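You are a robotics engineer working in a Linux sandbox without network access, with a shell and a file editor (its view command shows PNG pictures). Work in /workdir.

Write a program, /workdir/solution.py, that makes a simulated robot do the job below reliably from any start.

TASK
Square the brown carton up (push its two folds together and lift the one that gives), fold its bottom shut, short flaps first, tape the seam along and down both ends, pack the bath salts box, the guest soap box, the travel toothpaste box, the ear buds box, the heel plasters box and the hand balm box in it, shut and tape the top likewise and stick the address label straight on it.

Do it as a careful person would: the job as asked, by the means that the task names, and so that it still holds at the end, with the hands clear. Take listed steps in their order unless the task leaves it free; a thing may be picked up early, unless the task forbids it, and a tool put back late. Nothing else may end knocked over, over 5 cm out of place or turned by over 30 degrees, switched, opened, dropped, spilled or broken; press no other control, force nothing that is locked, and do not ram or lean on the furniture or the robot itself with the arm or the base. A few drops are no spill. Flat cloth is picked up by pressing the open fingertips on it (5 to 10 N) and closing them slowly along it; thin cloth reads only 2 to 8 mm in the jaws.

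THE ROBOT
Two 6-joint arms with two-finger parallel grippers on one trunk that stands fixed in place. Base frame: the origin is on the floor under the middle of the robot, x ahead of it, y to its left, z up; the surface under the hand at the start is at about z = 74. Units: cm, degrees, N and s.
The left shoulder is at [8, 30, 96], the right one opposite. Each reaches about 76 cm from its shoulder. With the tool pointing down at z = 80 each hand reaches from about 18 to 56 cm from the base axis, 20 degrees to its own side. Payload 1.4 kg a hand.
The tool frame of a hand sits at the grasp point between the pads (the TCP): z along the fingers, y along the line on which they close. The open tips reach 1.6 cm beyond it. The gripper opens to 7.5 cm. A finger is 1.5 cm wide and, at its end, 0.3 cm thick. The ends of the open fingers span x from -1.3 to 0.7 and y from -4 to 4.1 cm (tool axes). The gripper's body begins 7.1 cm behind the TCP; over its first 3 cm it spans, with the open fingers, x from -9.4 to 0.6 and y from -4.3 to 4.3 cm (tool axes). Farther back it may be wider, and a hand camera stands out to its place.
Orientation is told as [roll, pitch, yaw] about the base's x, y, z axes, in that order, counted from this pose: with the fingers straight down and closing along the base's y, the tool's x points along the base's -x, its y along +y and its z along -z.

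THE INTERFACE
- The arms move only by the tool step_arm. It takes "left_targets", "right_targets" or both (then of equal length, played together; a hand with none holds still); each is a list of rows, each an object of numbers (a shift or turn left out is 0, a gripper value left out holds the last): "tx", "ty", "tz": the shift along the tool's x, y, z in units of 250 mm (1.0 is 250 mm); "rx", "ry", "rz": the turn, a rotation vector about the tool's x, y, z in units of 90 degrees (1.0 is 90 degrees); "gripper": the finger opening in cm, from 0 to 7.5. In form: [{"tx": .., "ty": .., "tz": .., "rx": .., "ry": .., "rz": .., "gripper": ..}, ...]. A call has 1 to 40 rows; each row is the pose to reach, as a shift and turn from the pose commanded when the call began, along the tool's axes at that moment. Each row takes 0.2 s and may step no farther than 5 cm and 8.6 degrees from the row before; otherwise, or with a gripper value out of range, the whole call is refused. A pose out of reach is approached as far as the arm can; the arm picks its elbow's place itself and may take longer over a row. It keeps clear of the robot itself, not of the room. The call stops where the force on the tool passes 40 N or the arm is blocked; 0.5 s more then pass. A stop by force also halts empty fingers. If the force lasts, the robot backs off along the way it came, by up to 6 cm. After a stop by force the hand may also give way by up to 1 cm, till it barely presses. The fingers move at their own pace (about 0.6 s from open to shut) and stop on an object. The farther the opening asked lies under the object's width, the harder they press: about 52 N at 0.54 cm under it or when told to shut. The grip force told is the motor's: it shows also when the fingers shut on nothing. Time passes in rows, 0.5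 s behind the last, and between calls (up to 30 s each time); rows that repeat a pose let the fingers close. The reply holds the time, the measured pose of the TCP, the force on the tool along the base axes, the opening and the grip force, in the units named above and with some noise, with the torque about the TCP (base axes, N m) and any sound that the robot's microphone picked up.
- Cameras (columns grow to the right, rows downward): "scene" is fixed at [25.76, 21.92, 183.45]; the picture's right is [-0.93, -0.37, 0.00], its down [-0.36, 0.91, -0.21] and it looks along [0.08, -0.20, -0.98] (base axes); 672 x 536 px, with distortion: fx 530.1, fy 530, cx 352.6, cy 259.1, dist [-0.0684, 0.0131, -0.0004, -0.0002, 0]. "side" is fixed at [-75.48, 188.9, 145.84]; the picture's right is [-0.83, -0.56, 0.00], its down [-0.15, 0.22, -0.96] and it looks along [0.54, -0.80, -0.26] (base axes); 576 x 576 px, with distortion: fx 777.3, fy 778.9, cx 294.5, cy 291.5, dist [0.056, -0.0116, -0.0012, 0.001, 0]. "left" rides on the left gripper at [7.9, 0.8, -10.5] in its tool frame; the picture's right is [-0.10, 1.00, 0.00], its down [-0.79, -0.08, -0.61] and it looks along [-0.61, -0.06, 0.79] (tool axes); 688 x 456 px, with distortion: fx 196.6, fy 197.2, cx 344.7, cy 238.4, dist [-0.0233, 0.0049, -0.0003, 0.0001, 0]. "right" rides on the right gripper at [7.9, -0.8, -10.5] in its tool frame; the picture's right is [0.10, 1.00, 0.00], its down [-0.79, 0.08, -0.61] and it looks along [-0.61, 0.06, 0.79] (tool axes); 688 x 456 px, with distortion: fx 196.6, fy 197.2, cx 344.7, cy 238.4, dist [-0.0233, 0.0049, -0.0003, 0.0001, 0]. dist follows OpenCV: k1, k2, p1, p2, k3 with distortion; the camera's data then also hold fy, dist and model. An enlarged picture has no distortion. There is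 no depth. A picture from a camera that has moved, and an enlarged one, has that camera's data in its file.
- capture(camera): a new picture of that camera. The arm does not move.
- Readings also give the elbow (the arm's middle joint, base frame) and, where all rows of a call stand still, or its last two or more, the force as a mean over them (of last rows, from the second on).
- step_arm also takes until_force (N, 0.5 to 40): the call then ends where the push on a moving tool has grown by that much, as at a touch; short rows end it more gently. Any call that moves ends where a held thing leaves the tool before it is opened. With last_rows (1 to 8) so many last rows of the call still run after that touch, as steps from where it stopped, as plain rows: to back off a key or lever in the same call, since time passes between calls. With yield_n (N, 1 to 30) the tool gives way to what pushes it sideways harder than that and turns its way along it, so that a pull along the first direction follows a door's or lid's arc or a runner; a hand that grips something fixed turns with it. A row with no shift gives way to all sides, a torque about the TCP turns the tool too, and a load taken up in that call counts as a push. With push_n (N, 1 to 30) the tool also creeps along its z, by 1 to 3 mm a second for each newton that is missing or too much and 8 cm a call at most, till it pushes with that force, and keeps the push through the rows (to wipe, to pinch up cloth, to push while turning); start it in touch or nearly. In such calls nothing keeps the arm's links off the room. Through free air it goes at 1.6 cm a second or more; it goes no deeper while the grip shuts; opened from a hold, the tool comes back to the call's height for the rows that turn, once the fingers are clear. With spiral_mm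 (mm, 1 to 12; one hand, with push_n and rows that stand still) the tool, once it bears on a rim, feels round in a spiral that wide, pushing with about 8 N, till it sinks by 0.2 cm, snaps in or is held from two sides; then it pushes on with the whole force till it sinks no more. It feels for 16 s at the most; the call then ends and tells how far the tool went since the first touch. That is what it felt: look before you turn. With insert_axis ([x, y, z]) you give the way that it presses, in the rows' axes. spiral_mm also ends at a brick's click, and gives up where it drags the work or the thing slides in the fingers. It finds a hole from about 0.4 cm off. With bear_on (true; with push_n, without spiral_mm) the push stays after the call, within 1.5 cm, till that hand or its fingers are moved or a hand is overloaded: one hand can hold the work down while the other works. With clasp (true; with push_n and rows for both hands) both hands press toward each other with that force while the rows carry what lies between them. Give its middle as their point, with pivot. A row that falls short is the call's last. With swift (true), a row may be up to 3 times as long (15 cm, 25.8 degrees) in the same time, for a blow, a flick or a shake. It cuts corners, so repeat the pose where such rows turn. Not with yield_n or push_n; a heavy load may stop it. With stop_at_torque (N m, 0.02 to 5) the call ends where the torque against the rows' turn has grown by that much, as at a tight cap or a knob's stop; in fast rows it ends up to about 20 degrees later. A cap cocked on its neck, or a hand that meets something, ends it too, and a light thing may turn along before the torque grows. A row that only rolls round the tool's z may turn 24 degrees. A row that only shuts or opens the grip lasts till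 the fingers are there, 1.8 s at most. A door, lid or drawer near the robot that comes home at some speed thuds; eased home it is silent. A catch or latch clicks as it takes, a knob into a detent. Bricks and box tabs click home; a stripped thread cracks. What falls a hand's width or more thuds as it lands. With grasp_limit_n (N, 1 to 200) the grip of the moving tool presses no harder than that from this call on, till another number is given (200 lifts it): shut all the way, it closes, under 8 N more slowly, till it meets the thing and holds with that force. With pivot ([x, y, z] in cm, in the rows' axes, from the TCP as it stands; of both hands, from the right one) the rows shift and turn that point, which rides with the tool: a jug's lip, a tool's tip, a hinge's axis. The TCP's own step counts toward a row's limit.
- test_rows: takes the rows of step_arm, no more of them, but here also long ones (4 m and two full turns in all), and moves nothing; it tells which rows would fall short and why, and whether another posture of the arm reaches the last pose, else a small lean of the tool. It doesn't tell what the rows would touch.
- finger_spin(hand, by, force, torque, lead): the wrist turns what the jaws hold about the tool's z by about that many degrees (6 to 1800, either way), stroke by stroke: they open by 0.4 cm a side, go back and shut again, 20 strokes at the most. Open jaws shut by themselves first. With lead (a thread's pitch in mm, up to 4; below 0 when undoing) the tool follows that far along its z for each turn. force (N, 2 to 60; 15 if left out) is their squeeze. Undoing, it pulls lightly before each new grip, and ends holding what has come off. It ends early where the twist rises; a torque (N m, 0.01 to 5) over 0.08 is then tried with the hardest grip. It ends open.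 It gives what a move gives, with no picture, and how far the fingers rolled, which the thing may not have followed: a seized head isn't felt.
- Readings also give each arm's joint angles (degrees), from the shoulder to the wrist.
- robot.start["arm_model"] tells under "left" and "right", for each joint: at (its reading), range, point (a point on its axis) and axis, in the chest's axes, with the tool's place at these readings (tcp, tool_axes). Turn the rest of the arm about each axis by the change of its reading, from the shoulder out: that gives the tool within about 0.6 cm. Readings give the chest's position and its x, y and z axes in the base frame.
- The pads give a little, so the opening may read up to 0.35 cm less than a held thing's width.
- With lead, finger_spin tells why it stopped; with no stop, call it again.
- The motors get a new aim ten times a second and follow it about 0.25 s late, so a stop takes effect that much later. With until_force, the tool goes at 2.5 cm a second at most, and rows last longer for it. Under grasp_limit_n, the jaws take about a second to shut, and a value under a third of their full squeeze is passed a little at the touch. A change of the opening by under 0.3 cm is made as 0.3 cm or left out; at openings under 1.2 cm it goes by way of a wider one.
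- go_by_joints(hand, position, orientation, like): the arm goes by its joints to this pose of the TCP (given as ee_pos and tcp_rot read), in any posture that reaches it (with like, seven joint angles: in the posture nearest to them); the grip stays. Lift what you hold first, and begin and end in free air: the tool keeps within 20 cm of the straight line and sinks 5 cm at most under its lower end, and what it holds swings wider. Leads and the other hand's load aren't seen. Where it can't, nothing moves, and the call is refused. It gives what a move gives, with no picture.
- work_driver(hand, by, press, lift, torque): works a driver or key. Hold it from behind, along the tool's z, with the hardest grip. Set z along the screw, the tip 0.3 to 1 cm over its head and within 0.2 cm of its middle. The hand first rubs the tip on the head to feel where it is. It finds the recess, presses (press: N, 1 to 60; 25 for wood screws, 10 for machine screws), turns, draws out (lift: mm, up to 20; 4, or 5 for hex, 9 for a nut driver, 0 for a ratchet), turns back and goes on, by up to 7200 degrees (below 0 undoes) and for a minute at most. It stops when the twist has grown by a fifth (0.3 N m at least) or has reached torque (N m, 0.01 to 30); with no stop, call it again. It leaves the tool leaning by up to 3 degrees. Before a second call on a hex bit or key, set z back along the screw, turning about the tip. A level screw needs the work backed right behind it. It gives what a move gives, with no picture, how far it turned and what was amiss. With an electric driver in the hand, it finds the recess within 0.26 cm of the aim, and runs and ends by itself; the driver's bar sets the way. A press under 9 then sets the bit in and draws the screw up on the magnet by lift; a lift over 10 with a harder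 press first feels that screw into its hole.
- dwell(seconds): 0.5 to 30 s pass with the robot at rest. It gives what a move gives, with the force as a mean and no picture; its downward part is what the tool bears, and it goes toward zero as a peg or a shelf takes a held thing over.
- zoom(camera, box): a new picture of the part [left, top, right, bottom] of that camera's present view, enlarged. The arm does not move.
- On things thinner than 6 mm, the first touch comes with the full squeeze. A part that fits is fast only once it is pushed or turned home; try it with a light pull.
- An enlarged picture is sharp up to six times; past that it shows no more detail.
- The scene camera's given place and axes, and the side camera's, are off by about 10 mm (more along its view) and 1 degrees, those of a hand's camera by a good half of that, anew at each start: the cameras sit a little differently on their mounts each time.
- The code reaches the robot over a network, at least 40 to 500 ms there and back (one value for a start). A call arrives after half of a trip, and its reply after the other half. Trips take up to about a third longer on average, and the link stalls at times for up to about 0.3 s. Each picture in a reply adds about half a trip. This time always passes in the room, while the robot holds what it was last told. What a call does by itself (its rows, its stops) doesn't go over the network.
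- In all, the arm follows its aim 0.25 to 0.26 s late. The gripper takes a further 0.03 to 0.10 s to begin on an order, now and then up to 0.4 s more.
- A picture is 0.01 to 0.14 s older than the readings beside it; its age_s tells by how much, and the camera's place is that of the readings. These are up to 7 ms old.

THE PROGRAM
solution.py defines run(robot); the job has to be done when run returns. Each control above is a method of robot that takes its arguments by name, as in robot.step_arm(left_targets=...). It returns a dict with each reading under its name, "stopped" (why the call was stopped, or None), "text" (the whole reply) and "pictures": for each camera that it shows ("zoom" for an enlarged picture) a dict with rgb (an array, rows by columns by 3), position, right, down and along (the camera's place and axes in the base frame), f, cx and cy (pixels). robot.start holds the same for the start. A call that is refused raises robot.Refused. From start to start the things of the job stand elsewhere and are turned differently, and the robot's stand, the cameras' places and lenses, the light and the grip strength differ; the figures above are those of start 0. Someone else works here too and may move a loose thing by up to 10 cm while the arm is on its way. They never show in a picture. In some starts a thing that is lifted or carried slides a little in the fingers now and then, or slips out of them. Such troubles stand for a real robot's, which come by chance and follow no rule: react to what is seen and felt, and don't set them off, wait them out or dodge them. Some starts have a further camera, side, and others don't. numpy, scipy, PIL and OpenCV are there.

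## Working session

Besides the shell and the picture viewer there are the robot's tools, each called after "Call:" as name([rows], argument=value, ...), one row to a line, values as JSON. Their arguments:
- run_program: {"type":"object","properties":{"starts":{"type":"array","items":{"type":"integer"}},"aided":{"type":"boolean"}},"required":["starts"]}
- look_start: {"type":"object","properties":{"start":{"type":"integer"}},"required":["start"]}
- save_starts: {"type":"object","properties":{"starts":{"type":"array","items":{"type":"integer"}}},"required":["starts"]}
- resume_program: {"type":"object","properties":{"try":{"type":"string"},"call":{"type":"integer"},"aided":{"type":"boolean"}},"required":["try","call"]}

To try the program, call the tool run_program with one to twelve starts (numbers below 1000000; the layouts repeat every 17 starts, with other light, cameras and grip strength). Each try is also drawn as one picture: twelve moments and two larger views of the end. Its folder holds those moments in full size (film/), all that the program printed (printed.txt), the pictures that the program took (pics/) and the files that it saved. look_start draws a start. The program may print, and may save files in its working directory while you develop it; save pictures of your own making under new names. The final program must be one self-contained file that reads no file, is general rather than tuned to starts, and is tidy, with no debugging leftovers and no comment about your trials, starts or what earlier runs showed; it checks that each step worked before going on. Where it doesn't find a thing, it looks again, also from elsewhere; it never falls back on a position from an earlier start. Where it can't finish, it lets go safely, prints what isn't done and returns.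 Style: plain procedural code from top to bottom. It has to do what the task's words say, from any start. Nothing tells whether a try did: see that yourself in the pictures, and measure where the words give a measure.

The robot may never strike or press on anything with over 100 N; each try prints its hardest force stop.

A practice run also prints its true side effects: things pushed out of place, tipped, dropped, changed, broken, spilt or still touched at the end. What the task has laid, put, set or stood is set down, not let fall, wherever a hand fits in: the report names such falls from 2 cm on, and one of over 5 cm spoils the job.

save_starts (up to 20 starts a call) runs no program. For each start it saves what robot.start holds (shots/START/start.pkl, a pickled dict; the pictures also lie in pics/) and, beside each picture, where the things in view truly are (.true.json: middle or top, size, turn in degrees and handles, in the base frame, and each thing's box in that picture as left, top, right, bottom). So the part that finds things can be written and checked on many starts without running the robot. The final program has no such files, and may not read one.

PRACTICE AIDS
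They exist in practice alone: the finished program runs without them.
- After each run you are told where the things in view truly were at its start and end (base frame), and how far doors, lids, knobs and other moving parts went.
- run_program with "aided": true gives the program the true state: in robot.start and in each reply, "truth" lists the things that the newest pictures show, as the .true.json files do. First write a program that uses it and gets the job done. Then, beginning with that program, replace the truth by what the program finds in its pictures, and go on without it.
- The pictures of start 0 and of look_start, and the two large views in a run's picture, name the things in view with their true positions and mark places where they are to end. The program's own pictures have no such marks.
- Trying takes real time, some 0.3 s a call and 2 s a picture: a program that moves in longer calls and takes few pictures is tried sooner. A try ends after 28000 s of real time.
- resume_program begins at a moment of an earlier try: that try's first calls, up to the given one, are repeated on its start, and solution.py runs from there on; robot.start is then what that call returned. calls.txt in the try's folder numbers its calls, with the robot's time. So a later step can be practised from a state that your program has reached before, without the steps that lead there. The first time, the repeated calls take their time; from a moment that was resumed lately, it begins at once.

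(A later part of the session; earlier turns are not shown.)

```bash
cd /workdir; ls; wc -l src/*.py; cat src/ORDER; cat build.py; cat src/dev.py
```

```text
build.py
exp
old
pics
runs
shots
solution.py
src
start0
tmp
tools
   259 src/dev.py
   249 src/find.py
   292 src/fold.py
    54 src/job.py
   172 src/kin.py
    58 src/label.py
   208 src/motion.py
   237 src/pack.py
   152 src/plan.py
   324 src/see.py
   149 src/shapes.py
    83 src/square.py
   167 src/tape.py
   151 src/turn.py
  2555 total
kin motion shapes plan see find fold square turn tape pack label job
#!/usr/bin/env python3
"""build.py exp.py [checkpoint.pkl] -> solution.py (dev build)"""
import sys, os, pickle, base64
parts = [p.strip() for p in open('src/ORDER').read().split()]
src = ''.join(open(f'src/{p}.py').read() for p in parts) + open('src/dev.py').read()
resume = 'None'
if len(sys.argv) > 2:
    raw = open(sys.argv[2], 'rb').read()
    n = pickle.loads(raw)[0]
    print('resume', os.path.dirname(sys.argv[2]), 'call', n)
    resume = f'__import__("base64").b64decode({base64.b64encode(raw)!r})'
src += '\n\n' + open(sys.argv[1]).read()
src += f'''

def run(robot):
    resume = {resume}
    dev_begin(robot, resume)
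    if not resume:
        dev_cams(robot)
    try:
        main()
    except Exception:
        traceback.print_exc(file=__import__("sys").stdout)
    checkpoint("end")
'''
open('solution.py', 'w').write(src)
compile(src, 'solution.py', 'exec')


# ---------------------------------------------------------------- DEV harness
import pickle, os, traceback, time
from PIL import Image
np.set_printoptions(precision=2, suppress=True, linewidth=200, legacy="1.25")
cs = cos_sin


class Counter:
    def __init__(self, robot, n=0):
        self._r = robot; self.n = n; self.start = robot.start; self.Refused = robot.Refused
        self.truth = {}
        self._t(robot.start)

    def _t(self, r):
        if r.get("truth"):
            self.truth = {k: t for k, t in self.truth.items() if "now" not in t}
        for t in r.get("truth") or []:
            self.truth[t["name"]] = t

    def __getattr__(self, name):
        f = getattr(self._r, name)
        def call(**k):
            try:
                r = f(**k)
            finally:
                self.n += 1
            self._t(r)
            for key in r:
                if "sound" in key or "heard" in key: print(f"  [call {self.n} {key}: {r[key]}]")
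            if r.get("stopped"):
                print(f"  [call {self.n} {name}: {r['stopped'][:110]}]")
            for l in r.get("text", "").split("\n"):
                if name != "test_rows" and any(w in l for w in ("short", "clear of", "reach")): print(f"  [call {self.n} text: {l[:250]}]")
            return r
        return call


def checkpoint(name):
    d = {k: v for k, v in S.__dict__.items() if k != "robot"}
    d["now"] = {k: v for k, v in S.now.items() if k not in ("pictures", "truth")}
    d.pop("debug", None)
    if "wide" in d: d["wide"] = {k: dict(p, rgb=np.zeros(p["rgb"].shape[:2] + (0,), np.uint8)) for k, p in S.wide.items()}
    pickle.dump((S.robot.n, d), open(f"ck_{name}.pkl", "wb"))
    print(f"== checkpoint {name} at call {S.robot.n} t={S.now['clock']}")


def dev_begin(robot, resume=None):
    if resume:
        n, d = pickle.loads(resume)
        S.__dict__.update(d)
        S.robot = Counter(robot, n)
        for k in ('carried', 'pose', 'blocks', 'flaps'): S.__dict__.setdefault(k, {})
        S.__dict__.setdefault('unsure', set())
        S.__dict__.setdefault('lead', {h: np.zeros(6) for h in HANDS})
        S.load = {h: l for h, l in S.__dict__.get('load', {}).items() if l[0]}
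    else:
        begin(Counter(robot)); S.flaps = {}


def show(tag="", hands=HANDS):
    for h in hands:
        p, R = where(h); a = aimed(h)
        print(f"{S.robot.n} {tag} {h[0]} tip={(p + R @ TIP).round(1)} lag={(a[0] - p).round(1)} F={force(h).round(0)} gap={gap(h)}".replace("  ", " "))


def project_dev(pic, P):
    A = np.array([pic["right"], pic["down"], pic["along"]])
    c = (np.atleast_2d(P) - pic["position"]) @ A.T
    x = c[:, :2] / c[:, 2:]
    if "dist" in pic:
        r2 = (x ** 2).sum(1, keepdims=True)
        x = x * (1 + pic["dist"][0] * r2 + pic["dist"][1] * r2 ** 2)
    return x * pic["f"] + [pic["cx"], pic["cy"]]


def snap(name, centre=None, size=40, cams=("scene", "side")):
    """Save enlarged pictures round a point."""
    ims = []
    for cam in cams:
        if cam in ("left", "right"):
            ims.append(S.robot.capture(camera=cam)["pictures"][cam]["rgb"]); continue
        if cam not in S.cams:
            continue
        c = S.cams[cam]
        u = project_dev(c, centre)[0]
        w = size / np.linalg.norm(np.array(centre) - c["position"]) * c["f"] / 2
        H, W = c["shape"]
        u = np.clip(u, [w, w * 0.8], [W - w, H - w * 0.8])
        box = [int(max(0, u[0] - w)), int(max(0, u[1] - w * 0.8)), int(min(W, u[0] + w)), int(min(H, u[1] + w * 0.8))]
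        ims.append(S.robot.zoom(camera=cam, box=box)["pictures"]["zoom"]["rgb"])
    ims = [cv2.resize(i, (int(i.shape[1] * 480 / i.shape[0]), 480), interpolation=cv2.INTER_AREA) for i in ims]
    Image.fromarray(np.hstack(ims)).save(f"s_{name}.png")


def dev_cams(robot):
    S.cams = {k: dict({a: b for a, b in p.items() if a != "rgb"}, shape=p["rgb"].shape[:2]) for k, p in robot.start["pictures"].items() if k in ("scene", "side")}


def close_up(name, hand, point, size):
    """Enlarged hand camera picture round a point."""
    c = S.robot.capture(camera=hand)["pictures"][hand]
    u = project_dev(c, point)[0]
    w = size / np.linalg.norm(np.array(point) - c["position"]) * c["f"] / 2
    H, W = c["rgb"].shape[:2]
    box = [int(max(0, u[0] - w)), int(max(0, u[1] - w * 0.75)), int(min(W, u[0] + w)), int(min(H, u[1] + w * 0.75))]
    try:
        z = S.robot.zoom(camera=hand, box=box)["pictures"]["zoom"]
    except Exception as e:
        print("zoom failed", box, e); z = c
    Image.fromarray(z["rgb"]).save(f"s_{name}.png")
    return z


def theta():
    T = S.robot.truth
    for k, t in T.items():
        if k.endswith("left wall") or k.endswith("right wall"): return t["now"]
        if k.endswith("back wall"): return round(180 - t["now"], 1)


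DEV_FLAW = {5: {'left': [-0.37, 0.13, 0.82, -1.18, -1.64, -0.31, 1.19, -0.23, -1.32, -0.06, -0.0, 0.06, 0.01, -0.23, 0.19, 0.16, -0.29, -0.09], 'right': [-0.0, -0.76, 1.48, -2.72, 0.21, -0.03, -0.72, 0.24, -0.02, 0.11, -0.7, -0.03, -0.35, 0.16, 0.3, -0.46, -0.4, -0.0]}, 3: {'left': [-0.04, 1.27, -0.53, -0.17, -0.16, 4.14, -0.69, 0.56, 1.04, -0.71, -0.46, 0.21, -0.27, -0.14, 0.3, -0.04, -0.35, -0.01], 'right': [0.4, -0.1, 1.24, -0.88, 0.87, 7.08, -1.11, 0.29, 1.06, 0.18, -0.32, 0.37, 0.14, -0.72, 0.14, -0.07, -0.9, 0.1]}, 9: {'left': [-0.42, -0.06, 0.19, -1.52, -2.53, -2.87, -0.1, -0.01, -0.28, 0.16, 0.13, -0.23, -0.69, -0.29, -0.0, 0.26, -0.51, -0.1], 'right': [0.34, 0.07, 0.73, -1.53, 1.29, -1.33, 1.68, 0.33, -1.1, -0.52, 0.34, -0.24, -0.14, 0.26, 0.32, -0.21, -0.09, 0.08]}}


def dev_flaw(n):
    S.flaw = {h: np.array(DEV_FLAW[n][h]) for h in HANDS}


def fl(tag=''):
    c = S.robot.truth.get('brown carton', {})
    print(S.robot.n, tag, " ".join("".join(w[0] for w in k.split()[2:]) + f"={t['now']:.0f}" for k, t in sorted(S.robot.truth.items()) if 'now' in t and abs(t['now']) > 0.7), c.get('centre'), c.get('yaw'), c.get('tilt'))


def true_carton(refresh=True, tag=None):
    if refresh:
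        S.robot.truth = {}
        for c in list(S.cams) + (list(HANDS) if refresh == 2 else []): S.robot.capture(camera=c)
    T = S.robot.truth; A = []; B = []; th = theta() or S.shear
    if 'brown carton' in T: A.append(wall_frame('front', th)[0]); B.append(T['brown carton']['centre'])
    for w in SHORT_FACES + LONG_FACES:
        if f'brown carton {w} wall' in T: A.append(wall_frame(w, th)[0]); B.append(T[f'brown carton {w} wall']['centre'])
        for e in ENDS:
            t = T.get(f'brown carton {w} {e} flap')
            if t: A.append(flap_frame(w, e, 0, th)[0]); B.append(t['pivot']); S.flaps[w, e] = t['now']
    if 'brown carton inside' in T: A.append(vec(0, 0, -4.5)); B.append(T['brown carton inside']['top'])
    A = np.array(A); B = np.array(B)
    if len(A) < 3 or np.linalg.svd(A - A.mean(0))[1][1] < 2:
        print('few truth points', len(A))
        if len(A) and 'carton' in S.pose:
            R = S.pose['carton'][1]; note_carton((B.mean(0) - R @ A.mean(0), R), th)
        return S.pose.get('carton')
    R = Rotation.align_vectors(B - B.mean(0), A - A.mean(0))[0].as_matrix()
    O = B.mean(0) - R @ A.mean(0)
    note_carton((O, R), th)
    if tag is not None:
        print(f"{S.robot.n} C {tag} O={O.round(1)} hd={heading_of(R[:, 0]):.0f} e3={R[:,2].round(2)} th={th:.0f} err={abs(A @ R.T + O - B).max():.1f} " +
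              " ".join(k[0][0] + k[1][0] + f"={a:.0f}" for k, a in sorted(S.flaps.items()) if abs(a) > 0.7))
    return O, R


def true_things():
    for name, t in S.robot.truth.items():
        if name.endswith(' box'):
            S.pose[name] = np.array(t['centre']), turn(Z, t['yaw']); S.blocks[name] = blocks_at(S.pose[name], [block((0, 0, 0), np.array(t['size']) / 2)])
        if name == 'address label':
            S.pose['label'] = np.array(t['centre']), turn(Z, t['yaw']); S.blocks['feeder'] = blocks_at(S.pose['label'], [block((0, 1.5, -3.75), (7, 8, 3.9))])


def desc(hand, P):
    z = P[1][:, 2]
    return f"(hd {heading_of(z):.0f} lean {np.degrees(np.arccos(-z[2])):.0f} q {joints_at(hand, P)[3:].round(0)})"


def gt(tag=''):
    """roller place in seam coordinates, by the readings and by the truth"""
    t = seam_direction(); o = roller_spot(None, 0, 0); B = np.array([t, np.cross(Z, t), Z])
    G = compose(where('right'), invert(GUN_GRIPS['reversed']))
    beta = np.degrees(np.arctan2(-G[1][:, 0] @ t, -G[1][2, 0]))
    g = S.robot.truth.get('red tape gun'); c = S.robot.truth.get('brown carton', {})
    print(S.robot.n, tag, 'roller', (B @ (point_of(G, ROLLER) - o)).round(1), f'b={beta:.0f}', 'C', c.get('centre'), c.get('yaw'))


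def look(name=None):
    """dev: true poses from a scene picture"""
    S.robot.truth = {}
    S.robot.capture(camera='scene')
    for n, t in S.robot.truth.items():
        if n == name: note_box(n, (np.array(t['centre']), turn(Z, t['yaw']))); print('  look', n[:6], t['centre'], t['yaw'], t.get('tilt'))


def upright_carton():
    t = S.robot.truth.get('brown carton'); i = S.robot.truth.get('brown carton inside')
    if t:
        hd = t['yaw']; old = heading_of(S.pose['carton'][1][:, 0]); print('  carton', t['centre'], t['yaw'], t.get('tilt'), i and i['top'], 'model', S.pose['carton'][0], old.round())


def contents():
    D = invert(deck())
    for n in BOXES:
        t = S.robot.truth.get(n)
        if t and norm(point_of(D, np.array(t['centre']))) < 14: print('   in', n[:6], point_of(D, np.array(t['centre'])).round(1), wrap(t['yaw'] - heading_of(deck()[1][:, 0]), 180).round(), t.get('tilt'))


def sync_upright(tag=''):
    look(); t = S.robot.truth.get('brown carton')
    if not t: look(); S.robot.capture(camera='side'); t = S.robot.truth.get('brown carton')
    fl(tag)
    if t: note_carton(standing(*(np.array(t['centre']) - 7.675 * toward(t['yaw'] + 90))[:2], t['yaw'], 'top'), 90)


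def peek(name, hand, eye, target, size):
    """dev: hand camera close-up from a place"""
    cam = vec(7.9, 0.8 * SIDE[hand], -10.5)
    R = ORIENTATIONS[ORIENTATIONS @ unit(vec(0.05, 0, 1)) @ unit(target - eye) > 0.96]
    poses = eye - R @ cam, R
    m = margin(hand, poses, riding(hand), room(), body_balls(other(hand), where(other(hand)), riding(other(hand))))
    k = m.argmax(); print('peek', name, m[k].round(1))
    if m[k] > 0.3:
        go(hand, pick(poses, k)); close_up(name, hand, target, size)


NAMES = {'brown carton': 'carton', 'red tape gun': 'gun', 'address label': 'label', 'packing leaflet': 'leaflet'}


def errors(T=None, only=None):
    out = []
    for k, t in (T or S.robot.truth).items():
        n = NAMES.get(k, k)
        if n not in THINGS or only and n not in only: continue
        if n not in S.pose: out.append(n[:5] + ' MISSING'); continue
        p, R = S.pose[n]
        if n == 'carton': p = point_of((p, R), wall_frame('front', S.shear)[0])
        e = p - t['centre']; out.append(f"{n[:5]} {e[0]:.1f},{e[1]:.1f},{wrap(heading_of(R[:,0])-t['yaw'],180 if 'box' in n else 360):.0f}")
    return '|'.join(sorted(out))


_make_view = make_view
REC = []


def make_view(camera, picture):
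    """dev: keep every picture for offline work"""
    if REC is not None and hasattr(S.robot, 'n'):
        REC.append(dict(camera=camera, n=S.robot.n, pic=dict(picture, rgb=cv2.imencode('.png', picture['rgb'])[1]), now={k: v for k, v in S.now.items() if k not in ('pictures', 'truth', 'text')}))
    return _make_view(camera, picture)


def dump(name):
    pickle.dump(dict(rec=REC[:], truth=dict(S.robot.truth)), open(f'rec_{name}.pkl', 'wb')); REC.clear()


def force(hand):
    return np.array(S.now[hand + "_ft_force"], float)


def dbg(*a):
    if not getattr(S, 'quiet', 0):
        print(getattr(getattr(S, 'robot', None), 'n', ''), *[round(float(x), 1) if isinstance(x, (float, np.floating)) or isinstance(x, np.ndarray) and x.ndim == 0 else x.round(1) if isinstance(x, np.ndarray) else x for x in a])
```

```bash
cd /workdir; cat src/kin.py src/motion.py
```

```text
import functools
import itertools
import math
from types import SimpleNamespace

import cv2
import numpy as np
from scipy import ndimage
from scipy.optimize import least_squares
from scipy.spatial.transform import Rotation

# ---------------------------------------------------------------- geometry and the arms' kinematics
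# A pose is a pair of place and axes. Most functions take one value or a whole array of them.

HANDS = ("left", "right")
SIDE = {"left": 1.0, "right": -1.0}
TABLE = 74.0
X, Y, Z = np.eye(3)
TOOL_DOWN = np.diag([-1.0, 1.0, -1.0])
WRIST_TO_TCP = np.array([4.4, 0.0, 16.635])
JOINT_LOW = np.array([-140.0, -88.0, 22.0, -88.0, -88.0, -118.0])
JOINT_HIGH = np.array([140.0, 118.0, 175.0, 88.0, 88.0, 118.0])
JOINT_STIFFNESS = np.array([80.0, 80.0, 80.0, 11.0, 11.0, 11.0])
JOINT_LAG = np.array([0.24, 0.55, 0.55, 0.5, 0.45, 0.4])


def vec(*parts):
    return np.stack(np.broadcast_arrays(*parts), -1).astype(float)


def norm(v):
    return np.linalg.norm(v, axis=-1)


def unit(v):
    return v / norm(v)[..., None]


def apply(R, v):
    return (R @ v[..., None])[..., 0]


def transposed(R):
    return np.swapaxes(R, -1, -2)


def cos_sin(degrees):
    return np.cos(np.radians(degrees)), np.sin(np.radians(degrees))


def toward(heading):
    return vec(*cos_sin(heading), 0)


def heading_of(direction):
    return np.degrees(np.arctan2(direction[..., 1], direction[..., 0]))


def wrap(degrees, period=360.0):
    return (degrees + period / 2) % period - period / 2


def turn(axis, degrees):
    x, y, z = axis / math.sqrt(axis @ axis)
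    K = np.array([[0, -z, y], [z, 0, -x], [-y, x, 0]])
    angle = np.radians(degrees)[..., None, None]
    return np.eye(3) + np.sin(angle) * K + (1 - np.cos(angle)) * (K @ K)


def rotvec(R):
    return Rotation.from_matrix(R).as_rotvec()


def from_rotvec(v):
    return Rotation.from_rotvec(v).as_matrix()


def angle_between(A, B):
    return np.degrees(np.arccos(np.clip(((A * B).sum((-1, -2)) - 1) / 2, -1, 1)))


def axes_of(x, y, z):
    return np.stack(np.broadcast_arrays(x, y, z), -1)


def compose(a, b):
    """Pose b, given in the frame of pose a."""
    return a[0] + apply(a[1], b[0]), a[1] @ b[1]


def invert(a):
    return -apply(transposed(a[1]), a[0]), transposed(a[1])


def point_of(pose, point):
    return pose[0] + apply(pose[1], point)


def shifted(pose, by):
    return (pose[0] + by, *pose[1:])


def grid(*ranges):
    """One array for each range, which together hold all their combinations."""
    return [part.ravel().astype(float) for part in np.meshgrid(*ranges)]


def pick(pose, k):
    return tuple(part[k] for part in pose)


def rpy(roll, pitch, yaw):
    return turn(Z, yaw) @ turn(Y, pitch) @ turn(X, roll) @ TOOL_DOWN


def tool(along, closing):
    """Tool axes with the fingers along one direction and closing along the other."""
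    z = unit(along)
    y = unit(closing - z * (z * closing).sum(-1, keepdims=True))
    return axes_of(np.cross(y, z), y, z)


def aim(heading, lean, roll=0.0):
    """Tool axes leaning from straight down toward a heading, rolled about the fingers."""
    return turn(Z, heading) @ turn(Y, -lean) @ TOOL_DOWN @ turn(Z, roll)


def arm_base(hand):
    return np.array([6.0, 30.0 * SIDE[hand], 96.0])


def arm_chain(hand, q):
    """Places of shoulder, elbow, bend of the forearm, wrist, wrist centre and TCP, and the tool's axes."""
    q = np.moveaxis(q, -1, 0)
    A = turn(Z, q[0])
    fore, last = A @ turn(Y, q[1] + q[2] - 90), A @ turn(Y, q[1] + q[2] + q[3] - 180)
    shoulder = arm_base(hand) + A @ (2.0 * X)
    elbow = shoulder + A @ turn(Y, q[1]) @ (26.4 * Z)
    wrist = elbow + fore @ (24.5 * X + 6.0 * Z)
    centre = wrist - last @ (7.4 * Z)
    R = last @ turn(X, -q[4]) @ turn(Z, -q[5]) @ TOOL_DOWN
    return [shoulder, elbow, elbow + fore @ (6.0 * X + 6.0 * Z), wrist, centre, centre + R @ WRIST_TO_TCP], R


def forward(hand, q):
    points, R = arm_chain(hand, q)
    return points[-1], R


def inverse(hand, p, R):
    """Joint angles for a pose of the TCP; the stretched arm's where it is too far."""
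    c = p - R @ WRIST_TO_TCP - arm_base(hand)
    heading = heading_of(c)
    M = turn(Z, -heading) @ R @ TOOL_DOWN
    pitch = np.arctan2(M[..., 0, 2], M[..., 2, 2])
    swing = np.arcsin(np.clip(M[..., 1, 2], -1, 1))
    roll = np.arctan2(-M[..., 1, 0], M[..., 1, 1])
    r = norm(c[..., :2]) - 2.0 + 7.4 * np.sin(pitch)
    h = c[..., 2] + 7.4 * np.cos(pitch)
    upper, fore = 26.4, math.hypot(24.5, 6.0)
    bend = np.arccos(np.clip((r * r + h * h - upper ** 2 - fore ** 2) / (2 * upper * fore), -1, 1))
    lift = np.arctan2(r, h) - np.arctan2(fore * np.sin(bend), upper + fore * np.cos(bend))
    elbow = bend + math.atan2(6.0, 24.5)
    return np.degrees(vec(np.radians(heading), lift, elbow, pitch + math.pi - lift - elbow, swing, roll))


def jacobian(hand, q):
    """Rows for the six joints: the TCP's way (m) and turn for a radian of each."""
    (shoulder, elbow, _, wrist, centre, p), R = arm_chain(hand, q)
    A = turn(Z, q[0])
    axes = np.array([Z, A @ Y, A @ Y, A @ Y, -A @ turn(Y, q[1] + q[2] + q[3] - 180) @ X, R @ Z])
    return np.hstack([np.cross(axes, p - np.array([arm_base(hand), shoulder, elbow, wrist, centre, centre])) / 100, axes])


# ---------------------------------------------------------------- moving the arms

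class State:
    """What the program knows: the robot, its last readings and what has been measured."""


S = State()


class Trouble(Exception):
    """A step did not work."""


def require(condition, complaint):
    if not condition:
        raise Trouble(complaint)


def begin(robot):
    S.robot = robot
    S.now = robot.start
    S.flaw = {hand: np.zeros(18) for hand in HANDS}
    S.sent = {hand: read_pose(hand) for hand in HANDS}
    S.lead = {hand: np.zeros(6) for hand in HANDS}
    S.unsure = set()
    S.goal, S.load, S.held, S.grip, S.carried, S.pose, S.blocks, S.flaps = ({} for _ in range(8))
    S.shear = 2.0


def other(hand):
    return HANDS[hand == "left"]


def read_pose(hand):
    return np.array(S.now[hand + "_ee_pos"], float), rpy(*S.now[hand + "_tcp_rot"])


def sag(q):
    """How far the arm's weight bends the joints beyond their readings."""
    upper, fore, last = np.radians(np.moveaxis(np.cumsum(q[..., 1:4], -1), -1, 0))
    swing = np.radians(q[..., 4])
    return vec(0, 0.49 * np.sin(upper) + 0.37 * np.sin(fore - 0.24), 0, 0.64 * np.sin(last), 0.47 * np.cos(last) * np.sin(swing), 0)


def true_base(hand, flaw):
    """A flaw holds six joint offsets, the camera mount's shift and turn, and the arm base's; the base's told place
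    makes up for most of what the offsets would shift a hand that points down."""
    return arm_base(hand) + flaw[12:15] + 0.43 * (flaw[2] + flaw[3]) * X, from_rotvec(np.radians(flaw[15:18] - 0.9 * Y))


def pose_at(hand, q, flaw=None):
    """Where the tool truly is at these joint readings."""
    flaw = S.flaw[hand] if flaw is None else flaw
    (p, R), (base, tilt) = forward(hand, q + sag(q) + flaw[:6]), true_base(hand, flaw)
    return base + (p - arm_base(hand)) @ tilt.T, tilt @ R


def joints_at(hand, pose):
    """The joint readings that put the tool truly at this pose."""
    base, tilt = true_base(hand, S.flaw[hand])
    q = inverse(hand, arm_base(hand) + (pose[0] - base) @ tilt, tilt.T @ pose[1]) - S.flaw[hand][:6]
    return q - sag(q)


def wrench(push, lever):
    return np.r_[push, np.cross(lever, push) / 100]


def placed(point, R, offset, push=np.zeros(3)):
    """The pose that puts a point riding with the tool at a place, where it exerts a force."""
    return point - R @ offset, R, wrench(push, R @ offset)


def joints_to_send(hand, pose):
    """The joint angles to ask for a true pose; its third part, if any, is a force and torque to exert there."""
    q = joints_at(hand, pose)
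    effort = pose[2] if len(pose) > 2 else np.zeros(6)
    if hand in S.load:
        weight, centre = S.load[hand]
        effort = effort + wrench(weight * Z, pose[1] @ centre)
    return q + np.degrees(jacobian(hand, q) @ effort / JOINT_STIFFNESS)


def joint_slack(q):
    """Degrees left before the nearest joint's end; below zero where a pose is out of reach."""
    return np.minimum(q - JOINT_LOW, JOINT_HIGH - q).min(-1)


def slack(hand, pose):
    return joint_slack(joints_at(hand, pose))


def where(hand):
    return pose_at(hand, inverse(hand, *read_pose(hand)))


def aimed(hand):
    return S.goal.get(hand) or pose_at(hand, inverse(hand, *S.sent[hand]))


def gap(hand):
    return S.now[hand + "_finger_gap"]


def between(a, b, t):
    """The pose a fraction t of the way from pose a to pose b."""
    push = sum(share * pose[2] for share, pose in ((1 - t, a), (t, b)) if len(pose) > 2)
    return a[0] + t * (b[0] - a[0]), a[1] @ from_rotvec(t * rotvec(a[1].T @ b[1])), push + np.zeros(6)


def rows_between(pairs, step, swing):
    """How many rows it takes to get from the first to the second pose of all these pairs."""
    count = max(max(norm(b[0] - a[0]) / step, angle_between(a[1], b[1]) / swing) for a, b in pairs)
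    return max(1, math.ceil(count - 1e-6))


def as_row(origin, pose):
    shift = origin[1].T @ (pose[0] - origin[0]) / 25.0
    spin = rotvec(origin[1].T @ pose[1]) / (math.pi / 2)
    return dict(zip(("tx", "ty", "tz", "rx", "ry", "rz"), map(float, (*shift, *spin))))


def move(left=None, right=None, step=2.0, swing=6.0, grip=None, hold=0, **options):
    """Lead the hands through lists of true poses.

    Each joint's aim runs ahead by what its friction would hold it back."""
    paths = {hand: path for hand, path in (("left", left), ("right", right)) if path}
    require(all(slack(hand, pose) > -4 for hand, path in paths.items() for pose in path), "a place is out of reach")
    last = {hand: aimed(hand) for hand in paths}
    joints = {hand: joints_to_send(hand, last[hand]) for hand in paths}
    rows = []
    for k in range(max(len(path) for path in paths.values())):
        goal = {hand: path[min(k, len(path) - 1)] for hand, path in paths.items()}
        count = rows_between([(forward(h, joints[h]), forward(h, joints_to_send(h, goal[h]))) for h in paths], step, swing)
        for i in range(count):
            rows.append({})
            for hand in paths:
                q = joints_to_send(hand, between(last[hand], goal[hand], (i + 1) / count))
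                S.lead[hand] = np.clip(S.lead[hand] + 2 * (q - joints[hand]), -JOINT_LAG, JOINT_LAG)
                joints[hand], rows[-1][hand] = q, forward(hand, q + S.lead[hand])
        last = goal
    S.goal.update(last)
    play(rows + rows[-1:] * hold, grip, **options)


def play(rows, grip=None, **options):
    """Send rows of poses, as the motors read them, in as few calls as they allow."""
    hands, queue = list(rows[0]), []
    for before, row in zip([S.sent] + rows, rows):
        count = rows_between([(before[hand], row[hand]) for hand in hands], 4.8, 8.3)
        queue += [{hand: between(before[hand], row[hand], (i + 1) / count)[:2] for hand in hands} for i in range(count)]
    while queue:
        part = list(itertools.takewhile(lambda row: all(angle_between(S.sent[h][1], row[h][1]) < 150 for h in hands), queue[:40]))
        queue = queue[len(part):]
        call = {hand + "_targets": [as_row(S.sent[hand], row[hand]) for row in part] for hand in hands}
        for hand, opening in (grip or {}).items():
            call[hand + "_targets"][0]["gripper"] = float(opening)
        S.now = S.robot.step_arm(**call, **options)
        if S.now["stopped"] or "as far as the arm can" in S.now["text"]:
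            for hand in hands:
                way = [S.sent[hand]] + [row[hand] for row in part]
                S.sent[hand] = read_pose(hand) if "the measured one" in S.now["text"] else nearest_on(way, read_pose(hand))
                S.goal.pop(hand, None)
                S.unsure.add(hand)
            raise Trouble("a move was stopped")
        S.sent.update(part[-1])


def reset_aim(hand):
    """After a stop it is not known just where the motors aim; in free air, tell them anew."""
    p, R = S.sent[hand]
    angles = Rotation.from_matrix(R @ TOOL_DOWN).as_euler("xyz", degrees=True)
    try:
        S.now = S.robot.go_by_joints(hand=hand, position=list(map(float, p)), orientation=list(map(float, angles)))
        S.unsure.discard(hand)
    except S.robot.Refused:
        pass


def nearest_on(path, pose):
    """The pose on a path that lies nearest to the given one."""
    options = [between(a, b, t)[:2] for a, b in zip(path, path[1:]) for t in np.linspace(0, 1, 11)]
    return min(options, key=lambda o: norm(o[0] - pose[0]) + 0.1 * angle_between(o[1], pose[1]))


def fingers(rows=4, **openings):
    options = {key: openings.pop(key) for key in list(openings) if key not in HANDS}
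    play([{hand: S.sent[hand] for hand in openings}] * rows, openings, **options)


def rest(seconds=0.5):
    S.now = S.robot.dwell(seconds=seconds)


def settle(tolerance=0.15, **goals):
    """Make up for what the soft joints fall short of these poses, in free air."""
    for _ in range(3):
        paths = {}
        for hand, goal in goals.items():
            p, R = where(hand)
            if norm(goal[0] - p) > tolerance or angle_between(goal[1], R) > 6 * tolerance:
                sent = aimed(hand)
                paths[hand] = [(sent[0] + 0.7 * (goal[0] - p), from_rotvec(0.7 * rotvec(goal[1] @ R.T)) @ sent[1])]
        if not paths:
            return
        move(**paths)
```

```bash
cd /workdir; cat src/shapes.py src/plan.py
```

```text
# ---------------------------------------------------------------- shapes and clearance

# Balls (x, y, z, radius) in the tool frame that cover a finger, y from its inner face, and the rest of the hand.
FINGER = np.array([
    (0.25, 0.15, 1.3, 0.3), (-0.6, 0.15, 1.3, 0.3), (0.2, 0.3, 0.2, 0.4), (-0.7, 0.3, 0.2, 0.4), (-1.6, 0.3, 0.2, 0.4),
    (0.1, 0.5, -1.2, 0.5), (-1.3, 0.5, -1.2, 0.5), (-2.7, 0.5, -1.2, 0.5), (-0.1, 0.8, -2.7, 0.75),
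    (-2.0, 0.8, -2.7, 0.75), (-3.8, 0.8, -2.7, 0.75), (-0.3, 1.2, -4.3, 1.0), (-2.6, 1.2, -4.3, 1.0),
    (-4.9, 1.2, -4.3, 1.0), (-0.4, 1.7, -6.2, 1.1), (-2.5, 1.7, -6.2, 1.1), (-4.6, 1.7, -6.2, 1.1),
    (-6.6, 1.7, -6.0, 1.1), (-8.6, 1.7, -6.5, 1.1)])
PALM = np.array(
    [(x, y, -8.3, 1.3) for x in (-8.3, -5.7, -3.1, -0.5) for y in (-3.3, -1.1, 1.1, 3.3)]
    + [(-4.4, 0, -11.5, 3.0), (-4.4, 0, -14.5, 3.0), (-8.2, 0, -10.4, 1.8), (-4.4, 0, -17.0, 3.6)]
    + [(x, 0, -12.6, 0.8) for x in (-0.5, 1.0, 2.5, 4.0, 5.5, 7.0)] + [(8.5, 0, -12.1, 2.0)])
TIP = vec(-0.2, 0, 1.6)


def moved(balls, pose):
    centres = pose[0][..., None, :] + balls[:, :3] @ transposed(pose[1])
    return np.concatenate([centres, np.broadcast_to(balls[:, 3:], centres.shape[:-1] + (1,))], -1)


def hand_balls(opening, behind=9.0):
    """Balls of the hand in its own frame, with only those of the fingers that lie behind a given z."""
    finger = FINGER[FINGER[:, 2] < behind] + (0, opening / 2, 0, 0)
    return np.vstack([finger, finger * (1, -1, 1, 1), PALM])


def arm_balls(hand, q):
    (shoulder, elbow, bend, wrist, centre, _), _ = arm_chain(hand, q)
    motor = centre + 6.5 * turn(Z, q[..., 0]) @ turn(Y, q[..., 1:4].sum(-1) - 180) @ X
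    links = ((0.8 * shoulder + 0.2 * elbow, elbow, 4, 4.5), (elbow, bend, 1, 6.0), (elbow, elbow, 1, 7.5),
             (bend, wrist, 5, 4.2), (wrist, centre, 2, 3.9), (wrist, motor, 2, 3.1), (centre, motor, 2, 3.1))
    centres = np.stack([a + (b - a) * (k + 1) / n for a, b, n, _ in links for k in range(n)], -2)
    radii = np.array([[r] for _, _, n, r in links for _ in range(n)])
    return np.concatenate([centres, np.broadcast_to(radii, centres.shape[:-1] + (1,))], -1)


def body_balls(hand, pose, local):
    """Balls of the whole arm, from those that ride with its tool."""
    return np.concatenate([moved(local, pose), arm_balls(hand, joints_at(hand, pose))], -2)


def block(centre, half, R=np.eye(3)):
    return np.asarray(centre, float), R, np.asarray(half, float)


def blocks_at(pose, blocks):
    return [(*compose(pose, one), one[2]) for one in blocks]


def clearance(balls, blocks):
    """The least distance between some balls and some blocks."""
    least = np.full(balls.shape[:-2], 99.0)
    points = balls[..., :3].reshape(-1, 3)
    low, high = points.min(0, initial=999), points.max(0, initial=-999)
    for centre, R, half in blocks:
        if (abs(centre - (low + high) / 2) < abs(R) @ half + (high - low) / 2 + 9).all():
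            x, y, z = abs(R.T @ (points - centre).T) - half[:, None]
            outside = np.sqrt(np.maximum(x, 0) ** 2 + np.maximum(y, 0) ** 2 + np.maximum(z, 0) ** 2)
            distance = outside + np.minimum(np.maximum(x, np.maximum(y, z)), 0)
            least = np.minimum(least, (distance.reshape(balls.shape[:-1]) - balls[..., 3]).min(-1))
    return least


def apart(a, b):
    """The least distance between two sets of balls."""
    p, q = a[..., :3], b[..., :3]
    squares = (p * p).sum(-1)[..., None] + (q * q).sum(-1)[..., None, :] - 2 * p @ transposed(q)
    return (np.sqrt(np.maximum(squares, 0)) - a[..., 3:] - b[..., None, :, 3]).min((-1, -2))


TABLE_TOP = block((70, 0, TABLE - 5), (55, 90, 5))
STAND = block((0, 0, 86.3), (18.5, 42.5, 3.2))
MAST = block((-2.5, 0, 125), (4, 4, 40))

# The carton's frame: x to its right wall, y to its front wall, z to its top. Its shear is 90 when square.
WALL = 0.35
LONG, WIDE, HIGH = 11.35, 7.85, 5.05
FLAP = 7.55
SHORT_FACES, LONG_FACES = ("left", "right"), ("back", "front")
ENDS = {"top": 1.0, "bottom": -1.0}


def wall_frame(face, shear=90.0):
    """A wall's middle and its outward normal in the carton's frame."""
    c, s = cos_sin(shear)
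    sign = 1.0 if face in ("right", "front") else -1.0
    inner, out = ((LONG - WALL) * X, np.array([s, c, 0])) if face in SHORT_FACES else ((WIDE - WALL) * np.array([-c, s, 0]), Y)
    return sign * (inner + WALL / 2 * out), sign * out


def flap_frame(face, end, angle, shear=90.0):
    """A flap's pose in the carton's frame: x along its hinge, y to its free edge, z out of its outer face."""
    middle, out = wall_frame(face, shear)
    up = ENDS[end] * Z
    c, s = cos_sin(vec(angle))
    edge, normal = c * up - s * out, c * out + s * up
    return middle + up * (HIGH - WALL * (face in SHORT_FACES)), axes_of(np.cross(edge, normal), edge, normal)


def flap_block(face, end, angle, shear=90.0):
    hinge, axes = flap_frame(face, end, angle, shear)
    return block(hinge + axes[:, 1] * FLAP / 2, (7.2 if face in SHORT_FACES else 10.7, FLAP / 2, WALL / 2), axes)


def carton_parts(flaps, shear=90.0):
    """Blocks of the walls and of each flap; flaps maps (face, end) to an angle from the wall's line."""
    parts = {"walls": []}
    for face in SHORT_FACES + LONG_FACES:
        middle, out = wall_frame(face, shear)
        half = (WIDE - WALL, HIGH - WALL, WALL / 2) if face in SHORT_FACES else (LONG - WALL, HIGH, WALL / 2)
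        parts["walls"].append(block(middle, half, axes_of(np.cross(Z, out), Z, out)))
        for end in ENDS:
            parts[face, end] = [flap_block(face, end, flaps.get((face, end), 0.0), shear)]
    return parts


CARTON_PARTS = tuple(carton_parts({}))


def note_carton(pose, shear=None):
    S.pose["carton"], S.shear = pose[:2], shear or S.shear
    for name, blocks in carton_parts(S.flaps, S.shear).items():
        S.blocks[name] = blocks_at(pose, blocks)


def supposing(pose, judge, flaps={}):
    """What a function gives if the carton stands square at this pose, with some flaps at other angles."""
    before = S.flaps, S.pose["carton"], S.shear
    S.flaps = {**S.flaps, **flaps}
    note_carton(pose, 90.0)
    result = judge()
    S.flaps = before[0]
    note_carton(*before[1:])
    return result


def on_table(pose, blocks):
    """The pose at the height where these blocks of it rest on the table."""
    places, axes, halves = map(np.array, zip(*blocks))
    return shifted(pose, (TABLE - (point_of(pose, places)[:, 2] - (abs(pose[1][2] @ axes) * halves).sum(1)).min()) * Z)


def standing(x, y, heading, end):
    """The carton's pose when it stands with this end up: on its open top flaps, or on its shut bottom."""
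    along, top = toward(heading), ENDS[end] * Z
    return vec(x, y, TABLE + HIGH + (WALL / 2 if end == "top" else FLAP)), axes_of(along, np.cross(top, along), top)


# ---------------------------------------------------------------- planning

PARK = {hand: (vec(15, 58 * SIDE[hand], 100), aim(70 * SIDE[hand], 30)) for hand in HANDS}
WATCH = np.array([40.0, 10, 112, 70, 47, -87])
JOINT_SWEEP = np.array([1.0, 1.0, 0.8, 0.45, 0.35, 0.25])


def orientations():
    """Tool axes spread evenly over all that do not point upward."""
    rings = [(heading, lean) for lean in range(0, 85, 12)
             for heading in np.linspace(0, 360, 1 + int(30 * cos_sin(lean)[1]), endpoint=False)]
    return np.array([aim(heading, lean, heading + np.arange(0, 360, 15.0)) for heading, lean in rings]).reshape(-1, 3, 3)


ORIENTATIONS = orientations()


def room(*without):
    """The blocks of everything that stands about, but for the things named."""
    return [TABLE_TOP, STAND, MAST] + [one for name, blocks in S.blocks.items() if name not in without for one in blocks]


def riding(hand, opening=None):
    """The balls of a hand and of what it carries, in its own frame."""
    return np.vstack([hand_balls(gap(hand) if opening is None else opening), S.carried.get(hand, np.zeros((0, 4)))])


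def arm_now(hand):
    return body_balls(hand, where(hand), riding(hand))


def margin(hand, pose, local, blocks, neighbour=None):
    """How much room poses leave: to the joints' ends (a cm for six degrees), to blocks and to other balls."""
    result = np.array(slack(hand, pose) / 6)
    fine = result > 0
    if fine.any():
        balls = body_balls(hand, [np.broadcast_to(pose[0], fine.shape + (3,))[fine],
                                  np.broadcast_to(pose[1], fine.shape + (3, 3))[fine]], local)
        free = clearance(balls, blocks)
        if neighbour is not None:
            free = np.minimum(free, apart(balls, neighbour) - 1.0)
        result[fine] = np.minimum(result[fine], free)
    return np.where(fine, result, result - 5)


def smoothest(hand, stages):
    """From options (poses and their margins) for each stage of a move, the series that has room and turns least."""
    cost, last, trail = None, None, []
    for poses, margins in stages:
        own = np.maximum(2.0 - margins, 0) ** 2 + 20 * np.maximum(0.3 - margins, 0)
        kept = np.argsort(own)[:1500]
        q = joints_at(hand, pick(poses, kept))[:, 3:] / 30
        before = None
        if last is None:
            cost = own[kept]
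        else:
            way = (q * q).sum(1)[:, None] + (last * last).sum(1) - 2 * q @ last.T
            total = cost + way + way ** 2
            before = total.argmin(1)
            cost = total.min(1) + own[kept]
        trail.append((kept, before))
        last = q
    k, chosen = cost.argmin(), []
    for kept, before in reversed(trail):
        chosen.insert(0, kept[k])
        k = None if before is None else before[k]
    return [pick(poses, k) for (poses, _), k in zip(stages, chosen)], min(m[k] for (_, m), k in zip(stages, chosen))


def route(a, b, clear):
    """Joint angles that lead from a to b through free air."""
    def passable(p, q):
        return clear(np.linspace(p, q, 2 + int(abs((q - p) * JOINT_SWEEP).sum() / 2.5))[1:]).all()

    def link(tree, q):
        ranked = sorted(tree, key=lambda path: abs(np.diff(path + [q], axis=0) * JOINT_SWEEP).sum())
        return next((path + [q] for path in ranked[:6] if passable(path[-1], q)), None)

    if passable(a, b):
        return [b]
    rng = np.random.default_rng(0)
    trees = [[[a]], [[b]]]
    for spread in (5, 8, 12, 16, 20, 25, 25, 25):
        samples = a + (b - a) * rng.uniform(-0.1, 1.1, (80, 1)) + rng.normal(0, spread, (80, 6)) / np.sqrt(JOINT_SWEEP)
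        samples = np.clip(samples, JOINT_LOW + 4, JOINT_HIGH - 4)
        for q in samples[clear(samples)]:
            links = [link(tree, q) for tree in trees]
            if all(links):
                return links[0][1:] + links[1][-2::-1]
            for tree, path in zip(trees, links):
                tree += [path] if path else []
    raise Trouble("the arm finds no free way")


def go(hand, pose, without=(), wanted=2.0):
    """Go to a pose by the joints, keeping clear of the room and of the other arm."""
    require(slack(hand, pose) > -2, "a place is out of reach")
    blocks, local = room(*without), riding(hand)
    neighbour = arm_now(other(hand))
    ends = np.array([joints_at(hand, aimed(hand)), joints_at(hand, pose)])

    def distance(q):
        balls = body_balls(hand, pose_at(hand, q), local)
        return np.minimum(clearance(balls, blocks), apart(balls, neighbour) - 1.0)

    def clear(q):
        near_ends = at_ends + 0.15 * abs((q[:, None] - ends) * JOINT_SWEEP).sum(-1)
        return distance(q) >= np.minimum(wanted, near_ends.min(1))

    at_ends = distance(ends) - 0.3
    corners = [ends[0]] + route(*ends, clear)
    path = [pose_at(hand, q) for a, b in zip(corners, corners[1:]) for q in np.linspace(a, b, 2 + int(abs(b - a).max() / 4))[1:]]
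    move(**{hand: path[:-1] + [pose]}, step=4.0, swing=7.5)
    if hand in S.unsure:
        reset_aim(hand)


def park(*hands):
    for hand in hands:
        go(hand, PARK[hand])


def posture(hand, q):
    """A hand's pose at joint angles that are told for the left arm."""
    return forward(hand, q * np.where(np.isin(range(6), (0, 4, 5)), SIDE[hand], 1))


def stand_by(*hands):
    """Wait beside the work, with the hand's camera on it."""
    for hand in hands:
        go(hand, posture(hand, WATCH))


def lift(by, *hands, step=2.0):
    move(**{hand: [shifted(aimed(hand)[:2], by)] for hand in hands}, step=step)


def backed_off(pose, by=4.5):
    return pose[0] - by * pose[1][..., 2], pose[1]


def first_good(options, judge, enough=1.5):
    """The first option whose margin is enough, or else the one with the best."""
    judged = []
    for option in options:
        judged.append((judge(option), option))
        if judged[-1][0] >= enough:
            break
    dbg('first_good', len(judged), max(one[0] for one in judged))
    return max(judged, key=lambda one: one[0])[1]
```

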